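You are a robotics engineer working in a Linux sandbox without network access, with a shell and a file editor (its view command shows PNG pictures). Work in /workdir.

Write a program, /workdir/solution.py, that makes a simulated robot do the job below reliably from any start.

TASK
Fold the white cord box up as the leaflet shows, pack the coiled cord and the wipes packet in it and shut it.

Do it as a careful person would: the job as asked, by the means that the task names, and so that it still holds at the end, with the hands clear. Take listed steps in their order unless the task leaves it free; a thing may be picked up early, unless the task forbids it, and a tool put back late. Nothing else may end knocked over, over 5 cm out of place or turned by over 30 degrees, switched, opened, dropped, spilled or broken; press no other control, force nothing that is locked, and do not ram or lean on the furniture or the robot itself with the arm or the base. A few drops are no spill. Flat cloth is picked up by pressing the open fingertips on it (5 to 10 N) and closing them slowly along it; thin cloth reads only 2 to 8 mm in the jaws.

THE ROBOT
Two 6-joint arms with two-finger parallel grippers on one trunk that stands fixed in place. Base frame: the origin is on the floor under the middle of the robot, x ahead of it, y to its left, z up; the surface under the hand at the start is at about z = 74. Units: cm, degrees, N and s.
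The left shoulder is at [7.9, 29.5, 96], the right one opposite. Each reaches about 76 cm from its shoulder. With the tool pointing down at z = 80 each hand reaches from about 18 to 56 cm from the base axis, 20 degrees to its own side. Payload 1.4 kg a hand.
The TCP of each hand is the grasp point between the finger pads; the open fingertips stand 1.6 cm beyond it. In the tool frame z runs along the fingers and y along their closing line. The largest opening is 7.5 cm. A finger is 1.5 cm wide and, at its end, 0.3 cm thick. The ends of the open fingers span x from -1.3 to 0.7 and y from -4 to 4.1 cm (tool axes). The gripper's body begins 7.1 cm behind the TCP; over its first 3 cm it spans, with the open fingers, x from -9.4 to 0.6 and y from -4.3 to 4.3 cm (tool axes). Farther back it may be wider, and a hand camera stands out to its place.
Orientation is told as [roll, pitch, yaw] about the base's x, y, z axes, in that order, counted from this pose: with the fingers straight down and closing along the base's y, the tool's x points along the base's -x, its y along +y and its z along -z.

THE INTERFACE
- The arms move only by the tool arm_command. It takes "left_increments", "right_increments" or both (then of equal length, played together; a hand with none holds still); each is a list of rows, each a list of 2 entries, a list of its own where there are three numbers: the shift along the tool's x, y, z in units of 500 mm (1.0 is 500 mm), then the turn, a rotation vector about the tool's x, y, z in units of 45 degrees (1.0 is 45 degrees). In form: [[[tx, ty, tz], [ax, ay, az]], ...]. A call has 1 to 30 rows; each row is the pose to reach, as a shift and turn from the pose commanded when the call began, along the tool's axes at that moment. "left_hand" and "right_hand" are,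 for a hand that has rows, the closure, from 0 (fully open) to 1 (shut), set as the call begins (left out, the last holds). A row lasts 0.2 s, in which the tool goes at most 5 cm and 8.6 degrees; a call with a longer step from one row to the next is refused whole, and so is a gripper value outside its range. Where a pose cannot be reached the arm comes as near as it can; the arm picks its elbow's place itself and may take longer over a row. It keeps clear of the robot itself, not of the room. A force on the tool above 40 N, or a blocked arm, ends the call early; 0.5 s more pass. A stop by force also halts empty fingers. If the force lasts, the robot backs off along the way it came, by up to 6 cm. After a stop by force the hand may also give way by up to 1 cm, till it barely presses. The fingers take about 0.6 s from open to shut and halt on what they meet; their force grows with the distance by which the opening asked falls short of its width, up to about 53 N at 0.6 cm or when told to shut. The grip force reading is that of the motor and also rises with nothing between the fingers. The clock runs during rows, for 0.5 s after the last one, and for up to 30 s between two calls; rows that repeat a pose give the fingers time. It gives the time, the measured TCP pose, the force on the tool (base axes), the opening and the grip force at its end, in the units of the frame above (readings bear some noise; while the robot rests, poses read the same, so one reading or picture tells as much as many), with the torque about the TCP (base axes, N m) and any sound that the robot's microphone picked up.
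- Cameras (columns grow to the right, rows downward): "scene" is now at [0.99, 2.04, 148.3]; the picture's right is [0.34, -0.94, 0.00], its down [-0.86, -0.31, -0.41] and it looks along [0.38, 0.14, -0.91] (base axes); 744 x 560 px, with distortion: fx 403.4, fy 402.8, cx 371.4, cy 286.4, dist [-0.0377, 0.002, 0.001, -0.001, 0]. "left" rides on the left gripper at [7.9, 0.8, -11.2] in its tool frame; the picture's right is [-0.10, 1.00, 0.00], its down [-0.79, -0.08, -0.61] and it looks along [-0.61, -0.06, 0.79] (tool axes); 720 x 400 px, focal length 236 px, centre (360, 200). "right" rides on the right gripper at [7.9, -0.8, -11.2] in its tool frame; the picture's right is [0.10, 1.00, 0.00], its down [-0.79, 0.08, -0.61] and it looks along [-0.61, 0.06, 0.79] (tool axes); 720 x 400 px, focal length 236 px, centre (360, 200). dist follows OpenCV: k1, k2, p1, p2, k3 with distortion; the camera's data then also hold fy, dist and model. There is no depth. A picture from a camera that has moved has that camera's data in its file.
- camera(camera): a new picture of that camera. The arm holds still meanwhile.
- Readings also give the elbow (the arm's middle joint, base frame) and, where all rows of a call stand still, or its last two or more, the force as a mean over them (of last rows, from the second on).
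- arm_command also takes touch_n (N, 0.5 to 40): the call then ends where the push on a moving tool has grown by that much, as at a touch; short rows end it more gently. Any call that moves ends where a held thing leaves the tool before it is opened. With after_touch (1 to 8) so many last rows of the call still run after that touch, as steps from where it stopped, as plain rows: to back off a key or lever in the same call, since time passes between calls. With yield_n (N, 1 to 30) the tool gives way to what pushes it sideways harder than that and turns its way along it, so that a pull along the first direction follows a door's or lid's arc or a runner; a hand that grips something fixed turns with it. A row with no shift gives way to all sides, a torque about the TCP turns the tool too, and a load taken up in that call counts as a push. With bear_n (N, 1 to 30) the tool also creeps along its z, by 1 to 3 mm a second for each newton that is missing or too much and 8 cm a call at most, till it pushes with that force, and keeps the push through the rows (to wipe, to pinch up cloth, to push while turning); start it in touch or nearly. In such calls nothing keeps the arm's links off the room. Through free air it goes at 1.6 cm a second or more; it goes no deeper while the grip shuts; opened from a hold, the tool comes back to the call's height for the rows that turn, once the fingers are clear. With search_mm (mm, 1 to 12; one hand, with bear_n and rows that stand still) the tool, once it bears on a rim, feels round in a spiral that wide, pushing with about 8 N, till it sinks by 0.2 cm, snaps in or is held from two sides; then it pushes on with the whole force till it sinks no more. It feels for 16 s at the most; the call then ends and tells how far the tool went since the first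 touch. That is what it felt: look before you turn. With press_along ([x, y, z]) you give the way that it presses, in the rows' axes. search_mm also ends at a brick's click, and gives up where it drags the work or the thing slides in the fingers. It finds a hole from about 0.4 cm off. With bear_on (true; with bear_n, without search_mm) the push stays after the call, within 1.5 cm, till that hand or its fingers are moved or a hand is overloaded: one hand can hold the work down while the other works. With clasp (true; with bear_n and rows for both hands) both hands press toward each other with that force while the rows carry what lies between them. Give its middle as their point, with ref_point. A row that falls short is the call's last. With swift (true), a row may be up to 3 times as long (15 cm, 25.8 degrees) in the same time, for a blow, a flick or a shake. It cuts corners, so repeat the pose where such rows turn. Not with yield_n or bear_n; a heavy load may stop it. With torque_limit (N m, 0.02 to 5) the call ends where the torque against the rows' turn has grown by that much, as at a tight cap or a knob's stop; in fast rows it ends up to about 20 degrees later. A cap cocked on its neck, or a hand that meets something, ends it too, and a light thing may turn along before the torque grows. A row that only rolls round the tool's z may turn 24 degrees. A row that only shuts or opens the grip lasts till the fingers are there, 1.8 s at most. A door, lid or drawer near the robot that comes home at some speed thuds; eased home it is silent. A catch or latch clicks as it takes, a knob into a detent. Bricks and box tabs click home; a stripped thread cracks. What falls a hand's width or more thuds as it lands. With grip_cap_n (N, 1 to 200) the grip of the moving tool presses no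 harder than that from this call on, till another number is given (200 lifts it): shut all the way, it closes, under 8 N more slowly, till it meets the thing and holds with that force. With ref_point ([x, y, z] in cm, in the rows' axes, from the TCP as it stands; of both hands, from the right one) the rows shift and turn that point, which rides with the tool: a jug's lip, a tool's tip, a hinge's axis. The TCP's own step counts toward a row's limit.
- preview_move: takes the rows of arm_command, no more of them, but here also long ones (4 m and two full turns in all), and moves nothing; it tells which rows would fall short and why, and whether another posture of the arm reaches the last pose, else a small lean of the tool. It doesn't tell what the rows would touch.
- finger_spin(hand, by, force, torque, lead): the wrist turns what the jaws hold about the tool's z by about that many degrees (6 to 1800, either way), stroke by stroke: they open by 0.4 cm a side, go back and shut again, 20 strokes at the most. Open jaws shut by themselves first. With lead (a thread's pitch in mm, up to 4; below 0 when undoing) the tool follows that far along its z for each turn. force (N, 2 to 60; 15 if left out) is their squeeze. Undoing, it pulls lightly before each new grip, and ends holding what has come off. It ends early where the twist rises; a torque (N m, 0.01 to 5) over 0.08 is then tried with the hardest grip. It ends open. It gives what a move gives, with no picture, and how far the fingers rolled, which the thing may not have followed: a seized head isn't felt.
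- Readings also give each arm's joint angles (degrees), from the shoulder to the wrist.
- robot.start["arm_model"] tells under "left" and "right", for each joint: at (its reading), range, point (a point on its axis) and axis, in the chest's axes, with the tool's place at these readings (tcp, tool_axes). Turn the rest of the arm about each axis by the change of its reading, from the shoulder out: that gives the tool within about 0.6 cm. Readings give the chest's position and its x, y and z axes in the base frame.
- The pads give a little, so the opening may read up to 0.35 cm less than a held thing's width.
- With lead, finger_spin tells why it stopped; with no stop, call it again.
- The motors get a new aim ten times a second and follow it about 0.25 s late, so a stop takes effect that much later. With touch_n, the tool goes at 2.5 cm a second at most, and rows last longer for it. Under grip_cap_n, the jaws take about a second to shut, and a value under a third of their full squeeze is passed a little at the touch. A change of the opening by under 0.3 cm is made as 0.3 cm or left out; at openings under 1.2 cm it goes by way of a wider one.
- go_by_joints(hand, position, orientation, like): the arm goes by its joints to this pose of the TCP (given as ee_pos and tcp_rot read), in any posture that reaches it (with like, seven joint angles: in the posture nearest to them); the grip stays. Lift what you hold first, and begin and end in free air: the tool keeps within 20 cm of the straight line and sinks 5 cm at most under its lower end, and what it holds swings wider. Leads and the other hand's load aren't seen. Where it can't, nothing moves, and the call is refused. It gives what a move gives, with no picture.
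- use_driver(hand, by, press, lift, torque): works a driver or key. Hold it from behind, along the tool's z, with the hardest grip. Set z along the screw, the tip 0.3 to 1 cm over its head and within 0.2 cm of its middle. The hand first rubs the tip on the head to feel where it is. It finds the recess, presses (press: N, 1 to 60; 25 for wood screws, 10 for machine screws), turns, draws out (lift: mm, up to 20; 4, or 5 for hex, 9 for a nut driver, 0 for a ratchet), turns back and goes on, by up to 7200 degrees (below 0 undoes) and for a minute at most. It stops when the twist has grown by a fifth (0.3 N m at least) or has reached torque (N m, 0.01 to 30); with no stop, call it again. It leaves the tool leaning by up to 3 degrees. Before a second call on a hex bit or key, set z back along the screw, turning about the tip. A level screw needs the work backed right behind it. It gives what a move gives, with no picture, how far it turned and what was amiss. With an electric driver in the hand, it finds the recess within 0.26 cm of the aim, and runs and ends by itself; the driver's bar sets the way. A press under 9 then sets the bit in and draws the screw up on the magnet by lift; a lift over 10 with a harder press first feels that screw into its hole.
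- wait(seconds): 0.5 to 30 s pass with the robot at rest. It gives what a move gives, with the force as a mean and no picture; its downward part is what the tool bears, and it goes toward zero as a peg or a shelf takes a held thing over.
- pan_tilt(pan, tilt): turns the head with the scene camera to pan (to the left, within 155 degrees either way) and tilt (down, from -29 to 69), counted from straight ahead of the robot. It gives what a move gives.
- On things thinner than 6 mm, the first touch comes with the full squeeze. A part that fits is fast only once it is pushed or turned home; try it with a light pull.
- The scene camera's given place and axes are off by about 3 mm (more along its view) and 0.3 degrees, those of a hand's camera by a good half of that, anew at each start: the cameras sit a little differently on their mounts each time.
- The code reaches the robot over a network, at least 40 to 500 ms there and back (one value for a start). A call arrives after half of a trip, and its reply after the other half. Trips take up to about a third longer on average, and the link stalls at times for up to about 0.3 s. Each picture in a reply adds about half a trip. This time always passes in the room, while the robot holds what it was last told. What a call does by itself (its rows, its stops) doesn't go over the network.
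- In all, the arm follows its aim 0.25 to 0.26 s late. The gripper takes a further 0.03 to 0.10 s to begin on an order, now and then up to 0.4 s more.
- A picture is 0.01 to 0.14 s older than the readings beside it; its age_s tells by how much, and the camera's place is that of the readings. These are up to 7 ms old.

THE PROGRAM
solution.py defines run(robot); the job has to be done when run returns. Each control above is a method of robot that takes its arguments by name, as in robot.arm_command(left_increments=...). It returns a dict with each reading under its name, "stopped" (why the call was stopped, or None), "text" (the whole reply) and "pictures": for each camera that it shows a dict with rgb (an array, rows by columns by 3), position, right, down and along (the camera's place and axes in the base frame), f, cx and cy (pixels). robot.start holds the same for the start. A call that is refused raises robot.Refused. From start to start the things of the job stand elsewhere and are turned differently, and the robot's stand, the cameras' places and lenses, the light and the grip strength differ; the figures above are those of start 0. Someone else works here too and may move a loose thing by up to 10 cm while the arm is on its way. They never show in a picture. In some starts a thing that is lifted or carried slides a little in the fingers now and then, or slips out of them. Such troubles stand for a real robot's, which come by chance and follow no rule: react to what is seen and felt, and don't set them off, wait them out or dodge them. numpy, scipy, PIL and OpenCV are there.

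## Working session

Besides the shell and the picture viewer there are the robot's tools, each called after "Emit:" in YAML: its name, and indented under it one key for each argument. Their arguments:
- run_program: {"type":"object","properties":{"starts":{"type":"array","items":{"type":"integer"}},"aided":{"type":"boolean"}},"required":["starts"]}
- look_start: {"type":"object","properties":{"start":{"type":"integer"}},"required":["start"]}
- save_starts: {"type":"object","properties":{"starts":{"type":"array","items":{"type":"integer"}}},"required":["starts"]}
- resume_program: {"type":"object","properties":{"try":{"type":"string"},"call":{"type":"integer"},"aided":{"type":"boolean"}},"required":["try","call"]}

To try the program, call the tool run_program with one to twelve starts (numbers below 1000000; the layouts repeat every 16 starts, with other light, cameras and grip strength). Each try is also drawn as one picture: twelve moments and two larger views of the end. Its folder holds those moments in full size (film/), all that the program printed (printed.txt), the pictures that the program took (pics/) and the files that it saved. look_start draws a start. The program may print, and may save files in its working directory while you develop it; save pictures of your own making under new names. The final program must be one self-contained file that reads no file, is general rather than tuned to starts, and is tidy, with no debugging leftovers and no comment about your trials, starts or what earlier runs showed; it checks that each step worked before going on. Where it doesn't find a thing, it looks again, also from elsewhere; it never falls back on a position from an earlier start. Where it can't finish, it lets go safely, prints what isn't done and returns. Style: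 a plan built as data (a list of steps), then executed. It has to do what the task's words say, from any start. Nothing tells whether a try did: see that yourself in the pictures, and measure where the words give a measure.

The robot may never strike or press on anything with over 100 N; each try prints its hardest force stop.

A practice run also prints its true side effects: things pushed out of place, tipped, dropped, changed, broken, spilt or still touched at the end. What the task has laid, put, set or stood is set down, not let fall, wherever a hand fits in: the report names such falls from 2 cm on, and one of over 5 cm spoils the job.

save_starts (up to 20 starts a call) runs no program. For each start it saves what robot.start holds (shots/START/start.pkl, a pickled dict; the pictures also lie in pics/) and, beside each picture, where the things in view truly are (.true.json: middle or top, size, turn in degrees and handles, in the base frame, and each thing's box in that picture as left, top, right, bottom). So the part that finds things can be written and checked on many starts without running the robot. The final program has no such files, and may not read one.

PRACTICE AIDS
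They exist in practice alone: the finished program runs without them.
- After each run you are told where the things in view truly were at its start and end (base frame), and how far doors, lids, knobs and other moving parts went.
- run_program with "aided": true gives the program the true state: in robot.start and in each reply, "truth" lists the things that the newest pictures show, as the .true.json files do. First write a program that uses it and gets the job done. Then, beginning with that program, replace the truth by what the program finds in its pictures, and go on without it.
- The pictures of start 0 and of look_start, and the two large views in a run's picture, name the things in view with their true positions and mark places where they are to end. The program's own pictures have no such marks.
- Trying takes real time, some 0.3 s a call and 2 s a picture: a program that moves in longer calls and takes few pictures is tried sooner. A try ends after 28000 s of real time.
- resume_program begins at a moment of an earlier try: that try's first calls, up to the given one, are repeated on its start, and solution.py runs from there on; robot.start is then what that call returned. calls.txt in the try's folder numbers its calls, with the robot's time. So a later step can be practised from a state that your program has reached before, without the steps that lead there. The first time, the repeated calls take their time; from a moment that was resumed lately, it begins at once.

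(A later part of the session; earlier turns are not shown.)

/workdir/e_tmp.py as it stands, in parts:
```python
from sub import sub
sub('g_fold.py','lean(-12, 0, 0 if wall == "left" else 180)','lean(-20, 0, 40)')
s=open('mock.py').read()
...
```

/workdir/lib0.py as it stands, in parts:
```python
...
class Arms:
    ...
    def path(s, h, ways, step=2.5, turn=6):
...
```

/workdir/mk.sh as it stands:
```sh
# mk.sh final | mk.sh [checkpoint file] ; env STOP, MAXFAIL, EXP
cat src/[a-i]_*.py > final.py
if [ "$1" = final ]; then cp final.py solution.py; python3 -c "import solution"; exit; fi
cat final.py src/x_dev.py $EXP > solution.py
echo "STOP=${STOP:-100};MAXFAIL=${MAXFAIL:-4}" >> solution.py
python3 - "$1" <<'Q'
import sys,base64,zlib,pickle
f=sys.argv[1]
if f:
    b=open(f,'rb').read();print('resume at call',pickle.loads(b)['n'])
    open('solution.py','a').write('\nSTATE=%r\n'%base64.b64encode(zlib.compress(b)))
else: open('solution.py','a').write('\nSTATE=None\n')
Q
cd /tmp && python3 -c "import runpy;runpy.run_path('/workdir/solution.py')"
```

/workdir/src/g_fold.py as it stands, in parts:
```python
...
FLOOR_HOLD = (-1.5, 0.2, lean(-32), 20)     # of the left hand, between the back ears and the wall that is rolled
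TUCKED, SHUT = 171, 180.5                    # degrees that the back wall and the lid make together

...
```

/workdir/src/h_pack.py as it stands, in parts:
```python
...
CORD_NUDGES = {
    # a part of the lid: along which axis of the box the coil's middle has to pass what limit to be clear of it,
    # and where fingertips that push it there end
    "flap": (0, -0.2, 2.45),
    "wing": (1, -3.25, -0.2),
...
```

Emit:
run_program:
  starts: [10,12,15]
  aided: true

```text
start 10: the program ran to its end; ended at 80 s after 53 calls; force stops 0; side effects: none; picture: runs/104_start10/film.png
truly, at the start (base frame, cm): white cord box middle [36.4, -3.4, 74.1], turned -107.0 degrees; coiled cord middle [42.6, 20.0, 74.8], turned -80.0 degrees; white cord box inside top [36.6, -3.4, 74.3], turned -107.0 degrees; wipes packet middle [38.6, -26.6, 74.8], turned -45.0 degrees; white cord box left front ear middle [31.0, 9.4, 74.1], turned to -0.0 degrees (shut 90.0, open 0.0); white cord box right side middle [33.3, -13.7, 74.1], turned to -0.0 degrees (shut 90.0, open 0.0); white cord box left side middle [39.5, 6.9, 74.1], turned to -0.0 degrees (shut 90.0, open 0.0); white cord box right back ear middle [41.6, -16.1, 74.1], turned to 0.0 degrees (shut 90.0, open 0.0); white cord box front wall middle [28.1, -0.9, 74.1], turned to -0.0 degrees (shut 90.0, open 0.0); white cord box wall top middle [25.6, -0.2, 74.1], turned to -0.0 degrees (shut 90.0, open 0.0); white cord box inner wall middle [23.0, 0.6, 74.1], turned to 0.0 degrees (shut 90.0, open 0.0); white cord box right front ear middle [24.9, -11.2, 74.1], turned to -0.0 degrees (shut 90.0, open 0.0); white cord box left back ear middle [47.7, 4.5, 74.1], turned to 0.0 degrees (shut 90.0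, open 0.0); white cord box right lid wing middle [50.0, -17.5, 74.1], turned to 0.0 degrees (shut 90.0, open 0.0); white cord box back wall middle [44.7, -5.8, 74.1], turned to -0.0 degrees (shut 90.0, open 0.0); white cord box lid middle [52.4, -8.1, 74.1], turned to -0.0 degrees (shut 90.0, open 0.0)
truly, at the end (base frame, cm): white cord box middle [36.4, -3.4, 74.1], turned -107.0 degrees; coiled cord middle [39.4, 18.2, 74.8], turned -78.0 degrees; white cord box inside top [36.6, -3.4, 74.3], turned -107.0 degrees; wipes packet middle [38.6, -26.6, 74.8], turned -45.0 degrees; orange patch cord middle [29.3, -46.0, 74.2]; orange plug middle [42.9, -43.6, 74.5], turned -90.0 degrees; orange plug middle [42.9, -48.4, 74.5], turned -90.0 degrees; blue patch cord middle [28.9, -55.4, 74.2]; blue plug middle [42.5, -53.0, 74.5], turned -90.0 degrees; white cord box right side middle [33.3, -13.7, 74.1], turned to 0.0 degrees (shut 90.0, open 0.0); white cord box right back ear middle [41.6, -16.1, 74.2], turned to 0.0 degrees (shut 90.0, open 0.0); white cord box right front ear middle [24.9, -11.2, 74.2], turned to 0.0 degrees (shut 90.0, open 0.0); white cord box left front ear middle [31.0, 9.4, 74.2], turned to 0.0 degrees (shut 90.0, open 0.0); blue plug middle [42.5, -57.8, 74.5], turned -90.0 degrees; white cord box right lid wing middle [50.0, -17.5, 74.2], turned to -0.0 degrees (shut 90.0, open 0.0); white cord box left side middle [39.5, 6.9, 74.2], turned to 0.0 degrees (shut 90.0, open 0.0)
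truly, parts that move: white cord box left front ear turns from 90 (shut) to 0 (open) degrees: -0 at the start, -0 to -0 on the way, 0 at the end; white cord box right side turns from 90 (shut) to 0 (open) degrees: -0 at the start, -0 to -0 on the way, 0 at the end; white cord box left side turns from 90 (shut) to 0 (open) degrees: -0 at the start, -0 to -0 on the way, 0 at the end; white cord box right back ear turns from 90 (shut) to 0 (open) degrees: 0 at the start, 0 to 0 on the way, 0 at the end; white cord box front wall turns from 90 (shut) to 0 (open) degrees: -0 at the start, -0 to -0 on the way, 0 at the end; white cord box wall top turns from 90 (shut) to 0 (open) degrees: -0 at the start, -0 to -0 on the way, -0 at the end; white cord box inner wall turns from 90 (shut) to 0 (open) degrees: 0 at the start, 0 to 0 on the way, -0 at the end; white cord box right front ear turns from 90 (shut) to 0 (open) degrees: -0 at the start, -0 to -0 on the way, 0 at the end
push [42.4 20.5 74. ] 21 [42.6 20.  74.8] moved [-1.81 -0.28  0.  ] yaw -80.0 -79.0
push [40.8 19.7 74. ] 23 [41.  19.1 74.8] moved [-1.82 -0.21  0.  ] yaw -79.0 -78.0
calls 53  | 36.4 -3.4 74.1 y-16.6 t0 C(39.4 18.2 74.8 y-78 t0) W(38.6 -26.6 74.8 y-45 t0) None

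start 12: the program ran to its end; ended at 69 s after 50 calls; force stops 0; side effects: none; picture: runs/104_start12/film.png
truly, at the start (base frame, cm): white cord box middle [33.0, 5.1, 74.1], turned -98.0 degrees; coiled cord middle [42.6, 23.3, 74.8], turned 98.0 degrees; white cord box inside top [33.1, 5.1, 74.3], turned -98.0 degrees; wipes packet middle [34.7, -21.9, 74.8], turned 41.0 degrees; blue patch cord middle [33.9, -45.4, 74.2]; white cord box left side middle [34.5, 15.8, 74.1], turned to 0.0 degrees (shut 90.0, open 0.0); white cord box left front ear middle [25.7, 17.0, 74.1], turned to -0.0 degrees (shut 90.0, open 0.0); white cord box left back ear middle [43.0, 14.5, 74.1], turned to 0.0 degrees (shut 90.0, open 0.0); blue plug middle [47.5, -47.8, 74.5], turned -90.0 degrees; teal plug middle [47.9, -52.4, 74.5], turned -90.0 degrees; orange patch cord middle [34.3, -36.0, 74.2]; blue plug middle [47.5, -43.0, 74.5], turned -90.0 degrees; white cord box front wall middle [24.4, 6.3, 74.1], turned to -0.0 degrees (shut 90.0, open 0.0); orange plug middle [47.9, -38.4, 74.5], turned -90.0 degrees; white cord box wall top middle [21.8, 6.7, 74.1], turned to -0.0 degrees (shut 90.0, open 0.0); white cord box back wall middle [41.5, 3.9, 74.1], turned to -0.0 degrees (shut 90.0, open 0.0)
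truly, at the end (base frame, cm): white cord box middle [33.0, 5.1, 74.1], turned -98.0 degrees; coiled cord middle [38.9, 21.9, 74.8], turned 97.0 degrees; white cord box inside top [33.1, 5.1, 74.3], turned -98.0 degrees; wipes packet middle [34.7, -21.9, 74.8], turned 41.0 degrees; orange patch cord middle [34.3, -36.0, 74.2]; blue patch cord middle [33.9, -45.4, 74.2]; orange plug middle [47.9, -33.6, 74.5], turned -90.0 degrees; orange plug middle [47.9, -38.4, 74.5], turned -90.0 degrees; white cord box left front ear middle [25.7, 17.0, 74.2], turned to -0.0 degrees (shut 90.0, open 0.0); blue plug middle [47.5, -43.0, 74.5], turned -90.0 degrees; white cord box left side middle [34.5, 15.7, 74.2], turned to 0.1 degrees (shut 90.0, open 0.0); blue plug middle [47.5, -47.8, 74.5], turned -90.0 degrees; white cord box left back ear middle [43.0, 14.5, 74.2], turned to 0.1 degrees (shut 90.0, open 0.0); teal plug middle [47.9, -52.4, 74.5], turned -90.0 degrees; white cord box right side middle [31.5, -5.6, 74.2], turned to 0.0 degrees (shut 90.0, open 0.0); white cord box front wall middle [24.4, 6.3, 74.1], turned to -0.0 degrees (shut 90.0, open 0.0)
truly, parts that move: white cord box left side turns from 90 (shut) to 0 (open) degrees: 0 at the start, 0 to 0.1 on the way, 0.1 at the end; white cord box left front ear turns from 90 (shut) to 0 (open) degrees: -0 at the start, -0 to -0 on the way, -0 at the end; white cord box left back ear turns from 90 (shut) to 0 (open) degrees: 0 at the start, 0 to 0.1 on the way, 0.1 at the end; white cord box front wall turns from 90 (shut) to 0 (open) degrees: -0 at the start, -0 to -0 on the way, -0 at the end; white cord box wall top turns from 90 (shut) to 0 (open) degrees: -0 at the start, -0 to -0 on the way, -0 at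 the end; white cord box back wall turns from 90 (shut) to 0 (open) degrees: -0 at the start, -0 to 0.1 on the way, -0 at the end; white cord box right side turns from 90 (shut) to 0 (open) degrees: 0 at the start, 0 to 0 on the way, 0 at the end; white cord box left lid wing turns from 90 (shut) to 0 (open) degrees: 0 at the start, 0 to 0 on the way, -0 at the end
push [42.5 23.5 74. ] 18 [42.6 23.3 74.8] moved [-1.96 -0.21  0.  ] yaw 98.0 97.0
push [40.7 22.7 74. ] 15 [40.8 22.5 74.8] moved [-1.99 -0.08  0.  ] yaw 97.0 97.0
calls 50  | 33.0 5.1 74.1 y-7.8 t0 C(38.9 21.9 74.8 y97 t0) W(34.7 -21.9 74.8 y41 t0) None

start 15: the program ran to its end; ended at 70 s after 50 calls; force stops 0; side effects: none; picture: runs/104_start15/film.png
truly, at the start (base frame, cm): white cord box middle [33.9, 4.4, 74.1], turned -108.0 degrees; coiled cord middle [43.8, 28.3, 74.8], turned -123.0 degrees; white cord box inside top [34.0, 4.4, 74.3], turned -108.0 degrees; wipes packet middle [33.1, -24.5, 74.8], turned 44.0 degrees; white cord box right side middle [30.5, -5.8, 74.1], turned to 0.0 degrees (shut 90.0, open 0.0); white cord box right back ear middle [38.7, -8.5, 74.1], turned to 0.0 degrees (shut 90.0, open 0.0); white cord box right front ear middle [22.1, -3.1, 74.1], turned to -0.0 degrees (shut 90.0, open 0.0); white cord box back wall middle [42.1, 1.7, 74.1], turned to -0.0 degrees (shut 90.0, open 0.0); white cord box right lid wing middle [47.0, -10.1, 74.1], turned to 0.0 degrees (shut 90.0, open 0.0); white cord box front wall middle [25.7, 7.1, 74.1], turned to -0.0 degrees (shut 90.0, open 0.0); white cord box left front ear middle [28.8, 17.4, 74.1], turned to -0.0 degrees (shut 90.0, open 0.0); white cord box wall top middle [23.1, 7.9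, 74.1], turned to -0.0 degrees (shut 90.0, open 0.0); white cord box lid middle [49.8, -0.8, 74.1], turned to -0.0 degrees (shut 90.0, open 0.0); white cord box left side middle [37.2, 14.7, 74.1], turned to -0.0 degrees (shut 90.0, open 0.0); white cord box inner wall middle [20.6, 8.7, 74.1], turned to -0.0 degrees (shut 90.0, open 0.0); white cord box left back ear middle [45.3, 12.0, 74.1], turned to 0.0 degrees (shut 90.0, open 0.0)
truly, at the end (base frame, cm): white cord box middle [33.9, 4.4, 74.1], turned -108.0 degrees; coiled cord middle [39.5, 29.8, 74.8], turned -120.0 degrees; white cord box inside top [34.0, 4.4, 74.3], turned -108.0 degrees; wipes packet middle [33.1, -24.5, 74.8], turned 44.0 degrees; orange patch cord middle [34.3, -41.0, 74.2]; blue patch cord middle [33.9, -50.4, 74.2]; orange plug middle [47.9, -38.6, 74.5], turned -90.0 degrees; white cord box left front ear middle [28.8, 17.4, 74.2], turned to 0.0 degrees (shut 90.0, open 0.0); orange plug middle [47.9, -43.4, 74.5], turned -90.0 degrees; blue plug middle [47.5, -48.0, 74.5], turned -90.0 degrees; white cord box left side middle [37.2, 14.7, 74.2], turned to 0.0 degrees (shut 90.0, open 0.0); blue plug middle [47.5, -52.8, 74.5], turned -90.0 degrees; teal plug middle [47.9, -57.4, 74.5], turned -90.0 degrees; white cord box inner wall middle [20.6, 8.7, 74.2], turned to -0.0 degrees (shut 90.0, open 0.0); white cord box right back ear middle [38.7, -8.5, 74.2], turned to 0.0 degrees (shut 90.0, open 0.0); white cord box wall top middle [23.1, 7.9, 74.2], turned to -0.0 degrees (shut 90.0, open 0.0)
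truly, parts that move: white cord box right side turns from 90 (shut) to 0 (open) degrees: 0 at the start, 0 to 0 on the way, 0 at the end; white cord box right back ear turns from 90 (shut) to 0 (open) degrees: 0 at the start, 0 to 0 on the way, 0 at the end; white cord box right front ear turns from 90 (shut) to 0 (open) degrees: -0 at the start, -0 to -0 on the way, -0 at the end; white cord box back wall turns from 90 (shut) to 0 (open) degrees: -0 at the start, -0 to -0 on the way, 0 at the end; white cord box right lid wing turns from 90 (shut) to 0 (open) degrees: 0 at the start, 0 to 0 on the way, 0 at the end; white cord box front wall turns from 90 (shut) to 0 (open) degrees: -0 at the start, -0 to -0 on the way, 0 at the end; white cord box left front ear turns from 90 (shut) to 0 (open) degrees: -0 at the start, -0 to -0 on the way, 0 at the end; white cord box wall top turns from 90 (shut) to 0 (open) degrees: -0 at the start, -0 to -0 on the way, -0 at the end
push [44.3 28.4 74. ] -24 [43.8 28.3 74.8] moved [-2.24 -0.13  0.  ] yaw -123.0 -122.0
push [42.1 29.2 74. ] -22 [41.7 29.1 74.8] moved [-2.3  -0.17  0.  ] yaw -122.0 -120.0
calls 50  | 33.9 4.4 74.1 y-18.0 t0 C(39.5 29.8 74.8 y-120 t0) W(33.1 -24.5 74.8 y44 t0) None
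```

```bash
cd /workdir; cp final_v4.py solution.py; cat runs/104*/printed.txt | cut -c1-200
```

```text
push [42.4 20.5 74. ] 21 [42.6 20.  74.8] moved [-1.81 -0.28  0.  ] yaw -80.0 -79.0
push [40.8 19.7 74. ] 23 [41.  19.1 74.8] moved [-1.82 -0.21  0.  ] yaw -79.0 -78.0
calls 53  | 36.4 -3.4 74.1 y-16.6 t0 C(39.4 18.2 74.8 y-78 t0) W(38.6 -26.6 74.8 y-45 t0) None
push [42.5 23.5 74. ] 18 [42.6 23.3 74.8] moved [-1.96 -0.21  0.  ] yaw 98.0 97.0
push [40.7 22.7 74. ] 15 [40.8 22.5 74.8] moved [-1.99 -0.08  0.  ] yaw 97.0 97.0
calls 50  | 33.0 5.1 74.1 y-7.8 t0 C(38.9 21.9 74.8 y97 t0) W(34.7 -21.9 74.8 y41 t0) None
push [44.3 28.4 74. ] -24 [43.8 28.3 74.8] moved [-2.24 -0.13  0.  ] yaw -123.0 -122.0
push [42.1 29.2 74. ] -22 [41.7 29.1 74.8] moved [-2.3  -0.17  0.  ] yaw -122.0 -120.0
calls 50  | 33.9 4.4 74.1 y-18.0 t0 C(39.5 29.8 74.8 y-120 t0) W(33.1 -24.5 74.8 y44 t0) None
```

```bash
cd /workdir && python3 - <<'E'
import sys
sys.path.insert(0,'/workdir'); from sub import sub
sub('h_pack.py','"flap": (0, -0.2, 2.45)','"flap": (0, -0.2, 1.4)')
sub('g_fold.py','TUCKED, SHUT = 171, 180.5                    #','TUCKED, SHUT = 171, 180.5                   #')
sub('h_pack.py','''    # a part of the lid: along which axis of the box the coil's middle has to pass what limit to be clear of it,
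    # and where fingertips that push it there end
''','''    # part of the lid: (axis of the box, limit past which the coil's middle is clear of it, where the pushing fingertips stop)
''')
E
bash mk.sh final; cp final.py final_v5.py; diff final_v4.py final_v5.py; grep -n "tidy\|cord_in_box\|CORD_LIMIT" mock2.py; python3 -m pyflakes solution.py 2>&1 | head; sed -n 1,200p mock2.py | tail -40
```

```text
1066c1066
< TUCKED, SHUT = 171, 177                     # degrees that the back wall and the lid make together
---
> TUCKED, SHUT = 171, 180.5                   # degrees that the back wall and the lid make together
1434c1434
<     "cord": Thing("left", (0, -CORD_RADIUS, 0.3), 0, 4.0, CORD_WALL, 1.0, (4.2, 4.2), 15, (47, 42), flat_pose(0.6, -2.9, 180, CARD)),
---
>     "cord": Thing("left", (0, -CORD_RADIUS, 0.3), 0, 4.0, CORD_WALL, 1.0, (4.2, 4.2), 15, (47, 42), flat_pose(0.9, -2.9, 180, CARD)),
1438c1438,1442
< CORD_LIMIT = -3.25                          # with its middle any nearer to the right side, the cord lies under the lid's wing
---
> CORD_NUDGES = {
>     # part of the lid: (axis of the box, limit past which the coil's middle is clear of it, where the pushing fingertips stop)
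>     "flap": (0, -0.2, 1.4),
>     "wing": (1, -3.25, -0.2),
> }
1673,1676c1677,1681
<     def tidy_cord(self):
<         """Leave room for the lid's wing: push the coil off the side wall with the shut fingers, from within."""
<         u, v = self.cord_in_box()
<         if v > CORD_LIMIT:
---
>     def tidy_cord(self, part):
>         """Leave room for the lid's flap or wing: push the coil off the wall with the shut fingers, from within."""
>         side, (axis, limit, end) = "left", CORD_NUDGES[part]
>         middle = self.cord_in_box()
>         if middle[axis] > limit:
1678,1679c1683,1684
<         side, inner = "left", CORD_RADIUS - CORD_WALL / 2 - 0.6
<         first, last = (self.box @ finger_pose((u, at, 0.8), lean(0, 0, 180)) for at in (v + 1, THINGS["cord"].packed[1, 3] + inner + 0.3))
---
>         pushed = np.where(np.arange(2) == axis, end, middle)
>         first, last = (self.box @ finger_pose((*at, 0.8), lean(0, 0, 180)) for at in (middle, pushed))
1686c1691
<         expect(self.cord_in_box()[1] > CORD_LIMIT, "the cord lies against the side")
---
>         expect(self.cord_in_box()[axis] > limit, "the cord lies under the lid's " + part)
1737c1742,1743
<     ("leave room for the lid's wings", "packing", Job.tidy_cord),
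---
>     ("leave room for the lid's flap", "packing", Job.tidy_cord, "flap"),
>     ("leave room for the lid's wing", "packing", Job.tidy_cord, "wing"),
50:Job.cord_in_box=lambda s:(0.5,-3.8)
python3.13: No module named pyflakes
Job.cord_in_box=lambda s:(0.5,-3.8)
RIGHT=dict(enumerate([-28.4,-33.2,-28.4,-23.6,-27.6,-18.4,-33.6,-23.6,-18.8,-18.4,-33.6,-33.2,-22.8,-28.4,-23.6,-28.4]))
import os
ERRS=pickle.load(open('errs.pkl','rb'));J=float(os.environ.get('J',1))
def jitter(b): return flat_pose(*(b[:2,3]+J*rng.uniform(-.8,.8,2)),heading(b)+J*rng.uniform(-1.6,1.6),TABLE_Z)
_sb=Job.slide_box
def sb(s,*a): _sb(s,*a);s.box=jitter(s.box)
Job.slide_box=sb
def cb(s,g): _cb(s,g);s.box=jitter(s.box)
Job.carry_blank=cb
def confirm(self,name,lo,hi):
    self.aside()
    if name=='back wall': self.angles[name]=rng.uniform(36,45);self.angles['lid']=rng.uniform(-5,-2)
    else: self.angles[name]=RES.get(name,RES.get(name.split()[-1]))+rng.uniform(-2,2)
Hands.confirm=confirm
for seed in map(int,sys.argv[1:]):
    s=seed%16;rng=np.random.default_rng(seed)
    st=pickle.load(open(f'shots/{s}/start.pkl','rb'));tr={t['name']:t for t in json.load(open(f'shots/{s}/pics/000_scene.true.json'))['things']}
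    for c in HANDS: tr={**{t['name']:t for t in json.load(open(f'shots/{s}/pics/000_{c}.true.json'))['things']},**tr}
    STEP=0;CL={};YM={};job=Job(Mock(st));OUT=[];t0=time.time()
    for h in HANDS: job.rig.arms[h].error=ERRS[rng.integers(len(ERRS))][h]*1.15
    job.rig.start_over()
    job.rig.move({side: [Spot(ASIDE[side])] for side in HANDS}, step=4)
    b=tr['white cord box'];job.box=flat_pose(*b['centre'][:2],(b['yaw']+90+180)%360-180,TABLE_Z)
    job.lying={n:flat_pose(*tr[k]['centre'][:2],tr[k]['yaw'],TABLE_Z) for n,k in(('cord','coiled cord'),('wipes','wipes packet'))}
    table=job.table=Table.__new__(Table);table.near=NEAR.get(s,20)+rng.uniform(-.7,.7);table.far=FAR[s];table.right=RIGHT.get(s,min(-24,job.lying['wipes'][1,3]-5))
    def find_mat(v): return (MAP[...,0]>table.near)&(MAP[...,0]<table.far)&(MAP[...,1]>table.right)&(MAP[...,1]<table.right+82)
    table.verge=(MAP[...,0]>table.near)&(MAP[...,0]<table.far)&(MAP[...,1]<table.right+1)&(MAP[...,1]>table.right-8)
    import inspect,textwrap
    job.places=working_places(table)
    CL={}
    for STEP,st in enumerate(PLAN[1:],1):
        try:
            if st[1]: job.arrange(st[1])
            st[2](job,*st[3:])
        except Failure as e:
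            OUT.append('FAIL[%s: %s @%s]'%(st[0],e,[f.lineno for f in traceback.extract_tb(e.__traceback__)][1:3]));job.let_go();OUT.append('FAIL box %s %.1f'%(job.box[:2,3].round(1),heading(job.box)));break
            job.angles.update(ROLLED if 'roll the' in st[0] else {'back wall':43,'lid':0} if 'raise' in st[0] else {})
    print(seed,s,'%.0fs'%(time.time()-t0),*[o for o in OUT if 'FAIL' in o],{k:round(float(v),1) for k,v in CL.items() if v<0.9 and k[0]!=3},flush=True)
    if 0: print(s,job.rig.robot.n,job.rig.robot.rows,'%.0fs'%(time.time()-t0),' '.join(OUT),{k:round(float(v),1) for k,v in CL.items() if v<1},'Y',{k:round(float(v)) for k,v in YM.items() if v>40},flush=True)
```

```bash
cd /workdir && sed -i 's/^Job.cord_in_box=.*/Job.cord_in_box=lambda s:np.array([-0.5,-3.8] if sys._getframe(1).f_locals.get("pushed") is None else [0.4,-2.8])/' mock2.py && head -5 mock2.py | cut -c1-200; (timeout 150 python3 mock2.py 1 6 > /tmp/m1.txt 2>&1 &  timeout 150 python3 mock2.py 2 11 > /tmp/m2.txt 2>&1; wait); cat /tmp/m1.txt /tmp/m2.txt | cut -c1-400; cmp solution.py final_v5.py && echo v5
```

```text
import pickle,json,sys,time,traceback
src=open('final.py').read()
exec(src)
NEAR={1:26,6:31.5}
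FAR=[58.5,73.4,64,68.5,68.6,64.8,78.4,69,63.6,64.3,63,64,69.4,63.6,64.6,68.6]
1 1 10s {}
6 6 9s {}
2 2 9s {}
11 11 9s {}
v5
```

Emit:
run_program:
  starts: [194,163,164,165,167,168,170,171,172,173,174,175]

```text
start 194: the program ran to its end; ended at 1411 s after 901 calls; force stops 0; side effects: none; picture: runs/105_start194/film.png
truly, at the start (base frame, cm): white cord box middle [28.9, -1.9, 74.1], turned -56.0 degrees; coiled cord middle [34.3, 25.5, 74.8], turned -40.0 degrees; white cord box inside top [29.0, -1.8, 74.3], turned -56.0 degrees; wipes packet middle [48.9, -13.5, 74.8], turned -96.0 degrees; blue patch cord middle [28.9, -50.4, 74.2]; white cord box left lid wing middle [37.7, 15.6, 74.1], turned to 0.0 degrees (shut 90.0, open 0.0); blue plug middle [42.5, -52.8, 74.5], turned -90.0 degrees; blue plug middle [42.5, -48.0, 74.5], turned -90.0 degrees; white cord box left back ear middle [30.1, 11.8, 74.1], turned to 0.0 degrees (shut 90.0, open 0.0); orange patch cord middle [29.3, -41.0, 74.2]; teal plug middle [42.9, -57.4, 74.5], turned -90.0 degrees; orange plug middle [42.9, -43.4, 74.5], turned -90.0 degrees; white cord box lid middle [42.8, 7.4, 74.1], turned to -0.0 degrees (shut 90.0, open 0.0); orange plug middle [42.9, -38.6, 74.5], turned -90.0 degrees; white cord box back wall middle [36.1, 2.9, 74.1], turned to -0.0 degrees (shut 90.0, open 0.0); white cord box lid flap middle [49.2, 11.6, 74.1], turned to 0.0 degrees (shut 90.0, open 0.0)
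truly, at the end (base frame, cm): coiled cord middle [36.7, 4.4, 75.1], turned 161.0 degrees; white cord box inside top [34.0, 4.2, 74.3], turned 0.0 degrees; wipes packet middle [28.8, 3.3, 75.1], turned -91.0 degrees; orange patch cord middle [29.3, -41.0, 74.2]; orange plug middle [42.9, -38.6, 74.5], turned -90.0 degrees; orange plug middle [42.9, -43.4, 74.5], turned -90.0 degrees; blue patch cord middle [28.9, -50.4, 74.2]; blue plug middle [42.5, -48.0, 74.5], turned -90.0 degrees; blue plug middle [42.5, -52.8, 74.5], turned -90.0 degrees; white cord box back wall middle [34.0, 10.4, 76.5], turned to 87.6 degrees (shut 90.0, open 0.0); teal plug middle [42.9, -57.4, 74.5], turned -90.0 degrees; white cord box lid middle [34.0, 4.7, 78.7], turned to 94.1 degrees (shut 90.0, open 0.0); light source middle [56.8, -51.0, 78.6], turned -90.0 degrees; white cord box left lid wing middle [26.0, 4.5, 76.9], turned to 88.8 degrees (shut 90.0, open 0.0); white cord box left side middle [25.6, 4.1, 76.5], turned to 89.5 degrees (shut 90.0, open 0.0); white cord box wall top middle [33.9, -2.0, 78.9], turned to 82.3 degrees (shut 90.0, open 0.0)
truly, parts that move: white cord box left lid wing turns from 90 (shut) to 0 (open) degrees: 0 at the start, 0 to 151.6 on the way, 88.8 at the end; white cord box left back ear turns from 90 (shut) to 0 (open) degrees: 0 at the start, -7.2 to 163.9 on the way, 89.3 at the end; white cord box lid turns from 90 (shut) to 0 (open) degrees: -0 at the start, -0.2 to 94.1 on the way, 94.1 at the end; white cord box back wall turns from 90 (shut) to 0 (open) degrees: -0 at the start, -10.4 to 90.6 on the way, 87.6 at the end; white cord box lid flap turns from 90 (shut) to 0 (open) degrees: 0 at the start, -16.4 to 106.3 on the way, 85.6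 at the end; white cord box right front ear turns from 90 (shut) to 0 (open) degrees: -0 at the start, -8 to 159.1 on the way, 89.6 at the end; white cord box right side turns from 90 (shut) to 0 (open) degrees: -0 at the start, -0 to 138.4 on the way, 89.5 at the end; white cord box right back ear turns from 90 (shut) to 0 (open) degrees: 0 at the start, -8 to 161.7 on the way, 89.3 at the end
The box is folded, packed and shut.

start 163: the program ran to its end; ended at 1129 s after 843 calls; force stops 0; side effects: none; picture: runs/105_start163/film.png
truly, at the start (base frame, cm): white cord box middle [38.4, 0.4, 74.1], turned -83.0 degrees; coiled cord middle [37.5, 36.1, 74.8], turned -126.0 degrees; white cord box inside top [38.6, 0.5, 74.3], turned -83.0 degrees; wipes packet middle [40.2, -20.8, 74.8], turned -157.0 degrees; white cord box right front ear middle [31.0, -11.4, 74.1], turned to -0.0 degrees (shut 90.0, open 0.0); white cord box right side middle [39.8, -10.2, 74.1], turned to -0.0 degrees (shut 90.0, open 0.0); white cord box front wall middle [29.9, -0.7, 74.1], turned to -0.0 degrees (shut 90.0, open 0.0); white cord box wall top middle [27.2, -1.0, 74.1], turned to -0.0 degrees (shut 90.0, open 0.0); white cord box left side middle [37.0, 11.1, 74.1], turned to -0.0 degrees (shut 90.0, open 0.0); white cord box inner wall middle [24.6, -1.4, 74.1], turned to 0.0 degrees (shut 90.0, open 0.0); white cord box left back ear middle [45.5, 12.2, 74.1], turned to 0.0 degrees (shut 90.0, open 0.0); white cord box left front ear middle [28.3, 10.0, 74.1], turned to -0.0 degrees (shut 90.0, open 0.0); white cord box right back ear middle [48.3, -9.1, 74.1], turned to 0.0 degrees (shut 90.0, open 0.0); white cord box left lid wing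 middle [54.0, 12.2, 74.1], turned to 0.0 degrees (shut 90.0, open 0.0); white cord box back wall middle [47.0, 1.6, 74.1], turned to -0.0 degrees (shut 90.0, open 0.0); orange patch cord middle [34.3, -36.0, 74.2]
truly, at the end (base frame, cm): coiled cord middle [37.2, 4.3, 75.1], turned 156.0 degrees; white cord box inside top [34.5, 4.0, 74.3], turned 0.0 degrees; orange patch cord middle [34.3, -36.0, 74.2]; blue patch cord middle [33.9, -45.4, 74.2]; orange plug middle [47.9, -33.6, 74.5], turned -90.0 degrees; orange plug middle [47.9, -38.4, 74.5], turned -90.0 degrees; blue plug middle [47.5, -43.0, 74.5], turned -90.0 degrees; blue plug middle [47.5, -47.8, 74.5], turned -90.0 degrees; white cord box back wall middle [34.5, 10.2, 76.5], turned to 87.5 degrees (shut 90.0, open 0.0); teal plug middle [47.9, -52.4, 74.5], turned -90.0 degrees; white cord box lid middle [34.5, 4.5, 78.6], turned to 94.9 degrees (shut 90.0, open 0.0); white cord box left lid wing middle [26.5, 4.3, 76.9], turned to 88.3 degrees (shut 90.0, open 0.0); white cord box left side middle [26.1, 3.8, 76.5], turned to 89.6 degrees (shut 90.0, open 0.0); white cord box wall top middle [34.5, -2.1, 78.9], turned to 82.8 degrees (shut 90.0, open 0.0); light source middle [61.8, -46.0, 78.6], turned -90.0 degrees; white cord box right lid wing middle [42.5, 4.4, 76.9], turned to 87.7 degrees (shut 90.0, open 0.0)
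truly, parts that move: white cord box right front ear turns from 90 (shut) to 0 (open) degrees: -0 at the start, -12.5 to 156 on the way, 89.6 at the end; white cord box right side turns from 90 (shut) to 0 (open) degrees: -0 at the start, -0 to 140.5 on the way, 89.6 at the end; white cord box front wall turns from 90 (shut) to 0 (open) degrees: -0 at the start, -0 to 92.7 on the way, 89.4 at the end; white cord box wall top turns from 90 (shut) to 0 (open) degrees: -0 at the start, -0 to 97.4 on the way, 82.8 at the end; white cord box left side turns from 90 (shut) to 0 (open) degrees: -0 at the start, -0.2 to 138.6 on the way, 89.6 at the end; white cord box inner wall turns from 90 (shut) to 0 (open) degrees: 0 at the start, 0 to 110.2 on the way, 96.3 at the end; white cord box left back ear turns from 90 (shut) to 0 (open) degrees: 0 at the start, -8.5 to 162.8 on the way, 89.3 at the end; white cord box left front ear turns from 90 (shut) to 0 (open) degrees: -0 at the start, -8.5 to 163 on the way, 89.6 at the end
The box is folded, packed and shut.

start 164: the program ran to its end; ended at 1237 s after 832 calls; force stops 0; side effects: none; picture: runs/105_start164/film.png
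truly, at the start (base frame, cm): white cord box middle [37.6, 4.7, 74.1], turned -91.0 degrees; coiled cord middle [48.0, 26.0, 74.8], turned 103.0 degrees; white cord box inside top [37.8, 4.7, 74.3], turned -91.0 degrees; wipes packet middle [33.4, -21.0, 74.8], turned 142.0 degrees; white cord box right front ear middle [28.6, -6.0, 74.1], turned to -0.0 degrees (shut 90.0, open 0.0); white cord box right side middle [37.5, -6.1, 74.1], turned to -0.0 degrees (shut 90.0, open 0.0); white cord box left front ear middle [28.9, 15.5, 74.1], turned to -0.0 degrees (shut 90.0, open 0.0); white cord box wall top middle [26.3, 4.8, 74.1], turned to -0.0 degrees (shut 90.0, open 0.0); white cord box front wall middle [29.0, 4.8, 74.1], turned to -0.0 degrees (shut 90.0, open 0.0); white cord box inner wall middle [23.6, 4.8, 74.1], turned to 0.0 degrees (shut 90.0, open 0.0); white cord box left side middle [37.7, 15.5, 74.1], turned to -0.0 degrees (shut 90.0, open 0.0); white cord box right back ear middle [46.0, -6.1, 74.1], turned to 0.0 degrees (shut 90.0, open 0.0); white cord box left back ear middle [46.3, 15.4, 74.1], turned to 0.0 degrees (shut 90.0, open 0.0); white cord box back wall middle [46.2, 4.6, 74.1], turned to -0.0 degrees (shut 90.0, open 0.0); white cord box right lid wing middle [54.5, -5.1, 74.1], turned to 0.0 degrees (shut 90.0, open 0.0); white cord box left lid wing middle [54.7, 14.2, 74.1], turned to 0.0 degrees (shut 90.0, open 0.0)
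truly, at the end (base frame, cm): coiled cord middle [37.0, 4.4, 75.1], turned -10.0 degrees; white cord box inside top [34.3, 4.1, 74.3], turned 0.0 degrees; orange patch cord middle [34.3, -41.0, 74.2]; blue patch cord middle [33.9, -50.4, 74.2]; orange plug middle [47.9, -38.6, 74.5], turned -90.0 degrees; orange plug middle [47.9, -43.4, 74.5], turned -90.0 degrees; blue plug middle [47.5, -48.0, 74.5], turned -90.0 degrees; white cord box back wall middle [34.3, 10.3, 76.5], turned to 87.5 degrees (shut 90.0, open 0.0); blue plug middle [47.5, -52.8, 74.5], turned -90.0 degrees; white cord box lid middle [34.3, 4.6, 78.6], turned to 94.8 degrees (shut 90.0, open 0.0); teal plug middle [47.9, -57.4, 74.5], turned -90.0 degrees; white cord box left lid wing middle [26.3, 4.4, 76.9], turned to 88.5 degrees (shut 90.0, open 0.0); white cord box left side middle [25.9, 3.9, 76.5], turned to 89.6 degrees (shut 90.0, open 0.0); white cord box wall top middle [34.3, -2.0, 78.9], turned to 83.2 degrees (shut 90.0, open 0.0); white cord box front wall middle [34.3, -2.4, 76.5], turned to 89.4 degrees (shut 90.0, open 0.0); light source middle [61.8, -51.0, 78.6], turned -90.0 degrees
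truly, parts that move: white cord box right front ear turns from 90 (shut) to 0 (open) degrees: -0 at the start, -12.5 to 154.2 on the way, 89.6 at the end; white cord box right side turns from 90 (shut) to 0 (open) degrees: -0 at the start, -0 to 140.5 on the way, 89.6 at the end; white cord box left front ear turns from 90 (shut) to 0 (open) degrees: -0 at the start, -9.3 to 163.5 on the way, 89.6 at the end; white cord box wall top turns from 90 (shut) to 0 (open) degrees: -0 at the start, -0 to 96.6 on the way, 83.2 at the end; white cord box front wall turns from 90 (shut) to 0 (open) degrees: -0 at the start, -0 to 92.9 on the way, 89.4 at the end; white cord box inner wall turns from 90 (shut) to 0 (open) degrees: 0 at the start, 0 to 108.2 on the way, 95.9 at the end; white cord box left side turns from 90 (shut) to 0 (open) degrees: -0 at the start, -0.2 to 139 on the way, 89.6 at the end; white cord box right back ear turns from 90 (shut) to 0 (open) degrees: 0 at the start, -12.4 to 161.6 on the way, 89.3 at the end
The box is folded, packed and shut.

start 165: the program ran to its end; ended at 1187 s after 843 calls; force stops 0; side effects: none; picture: runs/105_start165/film.png
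truly, at the start (base frame, cm): white cord box middle [32.9, 7.2, 74.1], turned -84.0 degrees; coiled cord middle [30.1, 31.1, 74.8], turned 142.0 degrees; white cord box inside top [33.0, 7.2, 74.3], turned -84.0 degrees; wipes packet middle [37.2, -19.1, 74.8], turned -38.0 degrees; white cord box left side middle [31.7, 17.9, 74.1], turned to -0.0 degrees (shut 90.0, open 0.0); white cord box right front ear middle [25.2, -4.5, 74.1], turned to -0.0 degrees (shut 90.0, open 0.0); white cord box left front ear middle [22.9, 16.9, 74.1], turned to -0.0 degrees (shut 90.0, open 0.0); white cord box left back ear middle [40.2, 18.8, 74.1], turned to 0.0 degrees (shut 90.0, open 0.0); white cord box right side middle [34.0, -3.5, 74.1], turned to -0.0 degrees (shut 90.0, open 0.0); white cord box front wall middle [24.3, 6.2, 74.1], turned to -0.0 degrees (shut 90.0, open 0.0); white cord box wall top middle [21.6, 6.0, 74.1], turned to -0.0 degrees (shut 90.0, open 0.0); white cord box inner wall middle [19.0, 5.7, 74.1], turned to 0.0 degrees (shut 90.0, open 0.0); white cord box left lid wing middle [48.7, 18.6, 74.1], turned to 0.0 degrees (shut 90.0, open 0.0); white cord box right back ear middle [42.5, -2.6, 74.1], turned to 0.0 degrees (shut 90.0, open 0.0); white cord box back wall middle [41.4, 8.1, 74.1], turned to -0.0 degrees (shut 90.0, open 0.0); white cord box lid middle [49.5, 8.9, 74.1], turned to -0.0 degrees (shut 90.0, open 0.0)
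truly, at the end (base frame, cm): coiled cord middle [35.6, 4.8, 75.1], turned -10.0 degrees; white cord box inside top [33.2, 4.1, 74.3], turned 0.0 degrees; orange patch cord middle [29.3, -31.0, 74.2]; blue patch cord middle [28.9, -40.4, 74.2]; blue plug middle [42.5, -38.0, 74.5], turned -90.0 degrees; orange plug middle [42.9, -33.4, 74.5], turned -90.0 degrees; orange plug middle [42.9, -28.6, 74.5], turned -90.0 degrees; blue plug middle [42.5, -42.8, 74.5], turned -90.0 degrees; teal plug middle [42.9, -47.4, 74.5], turned -90.0 degrees; white cord box back wall middle [33.2, 10.3, 76.5], turned to 87.3 degrees (shut 90.0, open 0.0); light source middle [56.8, -41.0, 78.6], turned -90.0 degrees; white cord box lid middle [33.2, 4.7, 78.8], turned to 93.2 degrees (shut 90.0, open 0.0); white cord box left lid wing middle [25.2, 4.4, 77.1], turned to 88.6 degrees (shut 90.0, open 0.0); green plug middle [42.5, -61.6, 74.5], turned -90.0 degrees; white cord box wall top middle [33.2, -2.0, 78.9], turned to 82.8 degrees (shut 90.0, open 0.0); white cord box left side middle [24.8, 3.9, 76.5], turned to 89.3 degrees (shut 90.0, open 0.0)
truly, parts that move: white cord box left side turns from 90 (shut) to 0 (open) degrees: -0 at the start, -0.2 to 137.9 on the way, 89.3 at the end; white cord box right front ear turns from 90 (shut) to 0 (open) degrees: -0 at the start, -6.8 to 154.9 on the way, 89.6 at the end; white cord box left front ear turns from 90 (shut) to 0 (open) degrees: -0 at the start, -7.1 to 163.5 on the way, 89.6 at the end; white cord box left back ear turns from 90 (shut) to 0 (open) degrees: 0 at the start, -7.1 to 164.3 on the way, 89.3 at the end; white cord box right side turns from 90 (shut) to 0 (open) degrees: -0 at the start, -0 to 137.8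 on the way, 89.3 at the end; white cord box front wall turns from 90 (shut) to 0 (open) degrees: -0 at the start, -0 to 93.3 on the way, 89.4 at the end; white cord box wall top turns from 90 (shut) to 0 (open) degrees: -0 at the start, -0 to 97.5 on the way, 82.8 at the end; white cord box inner wall turns from 90 (shut) to 0 (open) degrees: 0 at the start, 0 to 107.8 on the way, 96.3 at the end
The box is folded, packed and shut.

start 167: the program ran to its end; ended at 1193 s after 850 calls; force stops 0; side effects: none; picture: runs/105_start167/film.png
truly, at the start (base frame, cm): white cord box middle [37.6, 4.2, 74.1], turned -90.0 degrees; coiled cord middle [31.8, 30.9, 74.8], turned -27.0 degrees; white cord box inside top [37.8, 4.2, 74.3], turned -90.0 degrees; wipes packet middle [41.3, -20.3, 74.8], turned -118.0 degrees; white cord box right front ear middle [28.8, -6.5, 74.1], turned to -0.0 degrees (shut 90.0, open 0.0); white cord box right side middle [37.6, -6.5, 74.1], turned to -0.0 degrees (shut 90.0, open 0.0); white cord box front wall middle [29.0, 4.2, 74.1], turned to -0.0 degrees (shut 90.0, open 0.0); white cord box wall top middle [26.3, 4.2, 74.1], turned to -0.0 degrees (shut 90.0, open 0.0); white cord box right back ear middle [46.2, -6.5, 74.1], turned to 0.0 degrees (shut 90.0, open 0.0); white cord box inner wall middle [23.6, 4.2, 74.1], turned to 0.0 degrees (shut 90.0, open 0.0); white cord box left front ear middle [28.7, 15.0, 74.1], turned to -0.0 degrees (shut 90.0, open 0.0); white cord box back wall middle [46.2, 4.2, 74.1], turned to -0.0 degrees (shut 90.0, open 0.0); white cord box left side middle [37.6, 15.0, 74.1], turned to -0.0 degrees (shut 90.0, open 0.0); white cord box right lid wing middle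 [54.6, -5.4, 74.1], turned to 0.0 degrees (shut 90.0, open 0.0); white cord box left back ear middle [46.1, 15.0, 74.1], turned to 0.0 degrees (shut 90.0, open 0.0); white cord box lid middle [54.3, 4.3, 74.1], turned to -0.0 degrees (shut 90.0, open 0.0)
truly, at the end (base frame, cm): coiled cord middle [36.4, 4.2, 75.1], turned 159.0 degrees; white cord box inside top [33.5, 4.1, 74.3], turned 0.0 degrees; wipes packet middle [28.4, 3.6, 75.1], turned -90.0 degrees; orange patch cord middle [34.3, -36.0, 74.2]; blue patch cord middle [33.9, -45.4, 74.2]; orange plug middle [47.9, -33.6, 74.5], turned -90.0 degrees; orange plug middle [47.9, -38.4, 74.5], turned -90.0 degrees; blue plug middle [47.5, -43.0, 74.5], turned -90.0 degrees; blue plug middle [47.5, -47.8, 74.5], turned -90.0 degrees; white cord box back wall middle [33.5, 10.3, 76.5], turned to 87.5 degrees (shut 90.0, open 0.0); teal plug middle [47.9, -52.4, 74.5], turned -90.0 degrees; white cord box lid middle [33.5, 4.6, 78.6], turned to 95.0 degrees (shut 90.0, open 0.0); white cord box left lid wing middle [25.6, 4.4, 76.9], turned to 89.0 degrees (shut 90.0, open 0.0); white cord box left side middle [25.1, 3.9, 76.5], turned to 89.7 degrees (shut 90.0, open 0.0); white cord box wall top middle [33.5, -2.0, 78.9], turned to 82.8 degrees (shut 90.0, open 0.0); white cord box right lid wing middle [41.5, 4.5, 76.9], turned to 88.3 degrees (shut 90.0, open 0.0)
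truly, parts that move: white cord box right front ear turns from 90 (shut) to 0 (open) degrees: -0 at the start, -10.7 to 155.3 on the way, 89.6 at the end; white cord box right side turns from 90 (shut) to 0 (open) degrees: -0 at the start, -0 to 139.7 on the way, 89.7 at the end; white cord box front wall turns from 90 (shut) to 0 (open) degrees: -0 at the start, -0 to 92.8 on the way, 89.4 at the end; white cord box wall top turns from 90 (shut) to 0 (open) degrees: -0 at the start, -0 to 97.9 on the way, 82.8 at the end; white cord box right back ear turns from 90 (shut) to 0 (open) degrees: 0 at the start, -10.7 to 161.7 on the way, 89.3 at the end; white cord box inner wall turns from 90 (shut) to 0 (open) degrees: 0 at the start, 0 to 110 on the way, 96.2 at the end; white cord box left front ear turns from 90 (shut) to 0 (open) degrees: -0 at the start, -8.2 to 163.7 on the way, 89.6 at the end; white cord box back wall turns from 90 (shut) to 0 (open) degrees: -0 at the start, -9 to 90.6 on the way, 87.5 at the end
The box is folded, packed and shut.

start 168: the program ran to its end; ended at 1190 s after 862 calls; force stops 0; side effects: none; picture: runs/105_start168/film.png
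truly, at the start (base frame, cm): white cord box middle [31.4, 11.6, 74.1], turned -97.0 degrees; coiled cord middle [28.1, 36.0, 74.8], turned 48.0 degrees; white cord box inside top [31.5, 11.6, 74.3], turned -97.0 degrees; wipes packet middle [30.9, -12.9, 74.8], turned -6.0 degrees; white cord box right side middle [30.0, 0.9, 74.1], turned to -0.0 degrees (shut 90.0, open 0.0); white cord box right front ear middle [21.3, 2.0, 74.1], turned to -0.0 degrees (shut 90.0, open 0.0); white cord box right back ear middle [38.5, -0.1, 74.1], turned to 0.0 degrees (shut 90.0, open 0.0); white cord box front wall middle [22.8, 12.7, 74.1], turned to -0.0 degrees (shut 90.0, open 0.0); white cord box wall top middle [20.1, 13.0, 74.1], turned to -0.0 degrees (shut 90.0, open 0.0); white cord box back wall middle [39.9, 10.6, 74.1], turned to -0.0 degrees (shut 90.0, open 0.0); white cord box inner wall middle [17.5, 13.4, 74.1], turned to 0.0 degrees (shut 90.0, open 0.0); white cord box left front ear middle [23.9, 23.4, 74.1], turned to -0.0 degrees (shut 90.0, open 0.0); white cord box right lid wing middle [47.0, -0.1, 74.1], turned to 0.0 degrees (shut 90.0, open 0.0); white cord box left side middle [32.7, 22.3, 74.1], turned to -0.0 degrees (shut 90.0, open 0.0); white cord box lid middle [48.0, 9.5, 74.1], turned to -0.0 degrees (shut 90.0, open 0.0); white cord box left back ear middle [41.2, 21.2, 74.1], turned to 0.0 degrees (shut 90.0, open 0.0)
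truly, at the end (base frame, cm): coiled cord middle [37.0, 3.8, 75.1], turned -17.0 degrees; white cord box inside top [33.9, 3.5, 74.3], turned 0.0 degrees; blue patch cord middle [28.9, -40.4, 74.2]; orange patch cord middle [29.3, -31.0, 74.2]; blue plug middle [42.5, -38.0, 74.5], turned -90.0 degrees; orange plug middle [42.9, -33.4, 74.5], turned -90.0 degrees; blue plug middle [42.5, -42.8, 74.5], turned -90.0 degrees; orange plug middle [42.9, -28.6, 74.5], turned -90.0 degrees; teal plug middle [42.9, -47.4, 74.5], turned -90.0 degrees; light source middle [56.8, -41.0, 78.6], turned -90.0 degrees; white cord box back wall middle [33.9, 9.7, 76.5], turned to 87.5 degrees (shut 90.0, open 0.0); white cord box lid middle [33.9, 4.1, 78.6], turned to 94.5 degrees (shut 90.0, open 0.0); green plug middle [42.5, -61.6, 74.5], turned -90.0 degrees; white cord box left lid wing middle [25.9, 3.9, 76.9], turned to 88.6 degrees (shut 90.0, open 0.0); white cord box wall top middle [33.8, -2.6, 78.9], turned to 84.0 degrees (shut 90.0, open 0.0); white cord box left side middle [25.4, 3.4, 76.5], turned to 89.5 degrees (shut 90.0, open 0.0)
truly, parts that move: white cord box right side turns from 90 (shut) to 0 (open) degrees: -0 at the start, -0 to 138.3 on the way, 89.5 at the end; white cord box right front ear turns from 90 (shut) to 0 (open) degrees: -0 at the start, -7.8 to 157.6 on the way, 89.6 at the end; white cord box right back ear turns from 90 (shut) to 0 (open) degrees: 0 at the start, -7.8 to 162.5 on the way, 89.3 at the end; white cord box front wall turns from 90 (shut) to 0 (open) degrees: -0 at the start, -0 to 93.1 on the way, 89.4 at the end; white cord box wall top turns from 90 (shut) to 0 (open) degrees: -0 at the start, -0 to 97.6 on the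 way, 84 at the end; white cord box back wall turns from 90 (shut) to 0 (open) degrees: -0 at the start, -9.8 to 90.6 on the way, 87.5 at the end; white cord box inner wall turns from 90 (shut) to 0 (open) degrees: 0 at the start, 0 to 109.9 on the way, 95.1 at the end; white cord box left front ear turns from 90 (shut) to 0 (open) degrees: -0 at the start, -9 to 163.6 on the way, 89.6 at the end
The box is folded, packed and shut.

start 170: the program ran to its end; ended at 1267 s after 861 calls; force stops 0; side effects: none; picture: runs/105_start170/film.png
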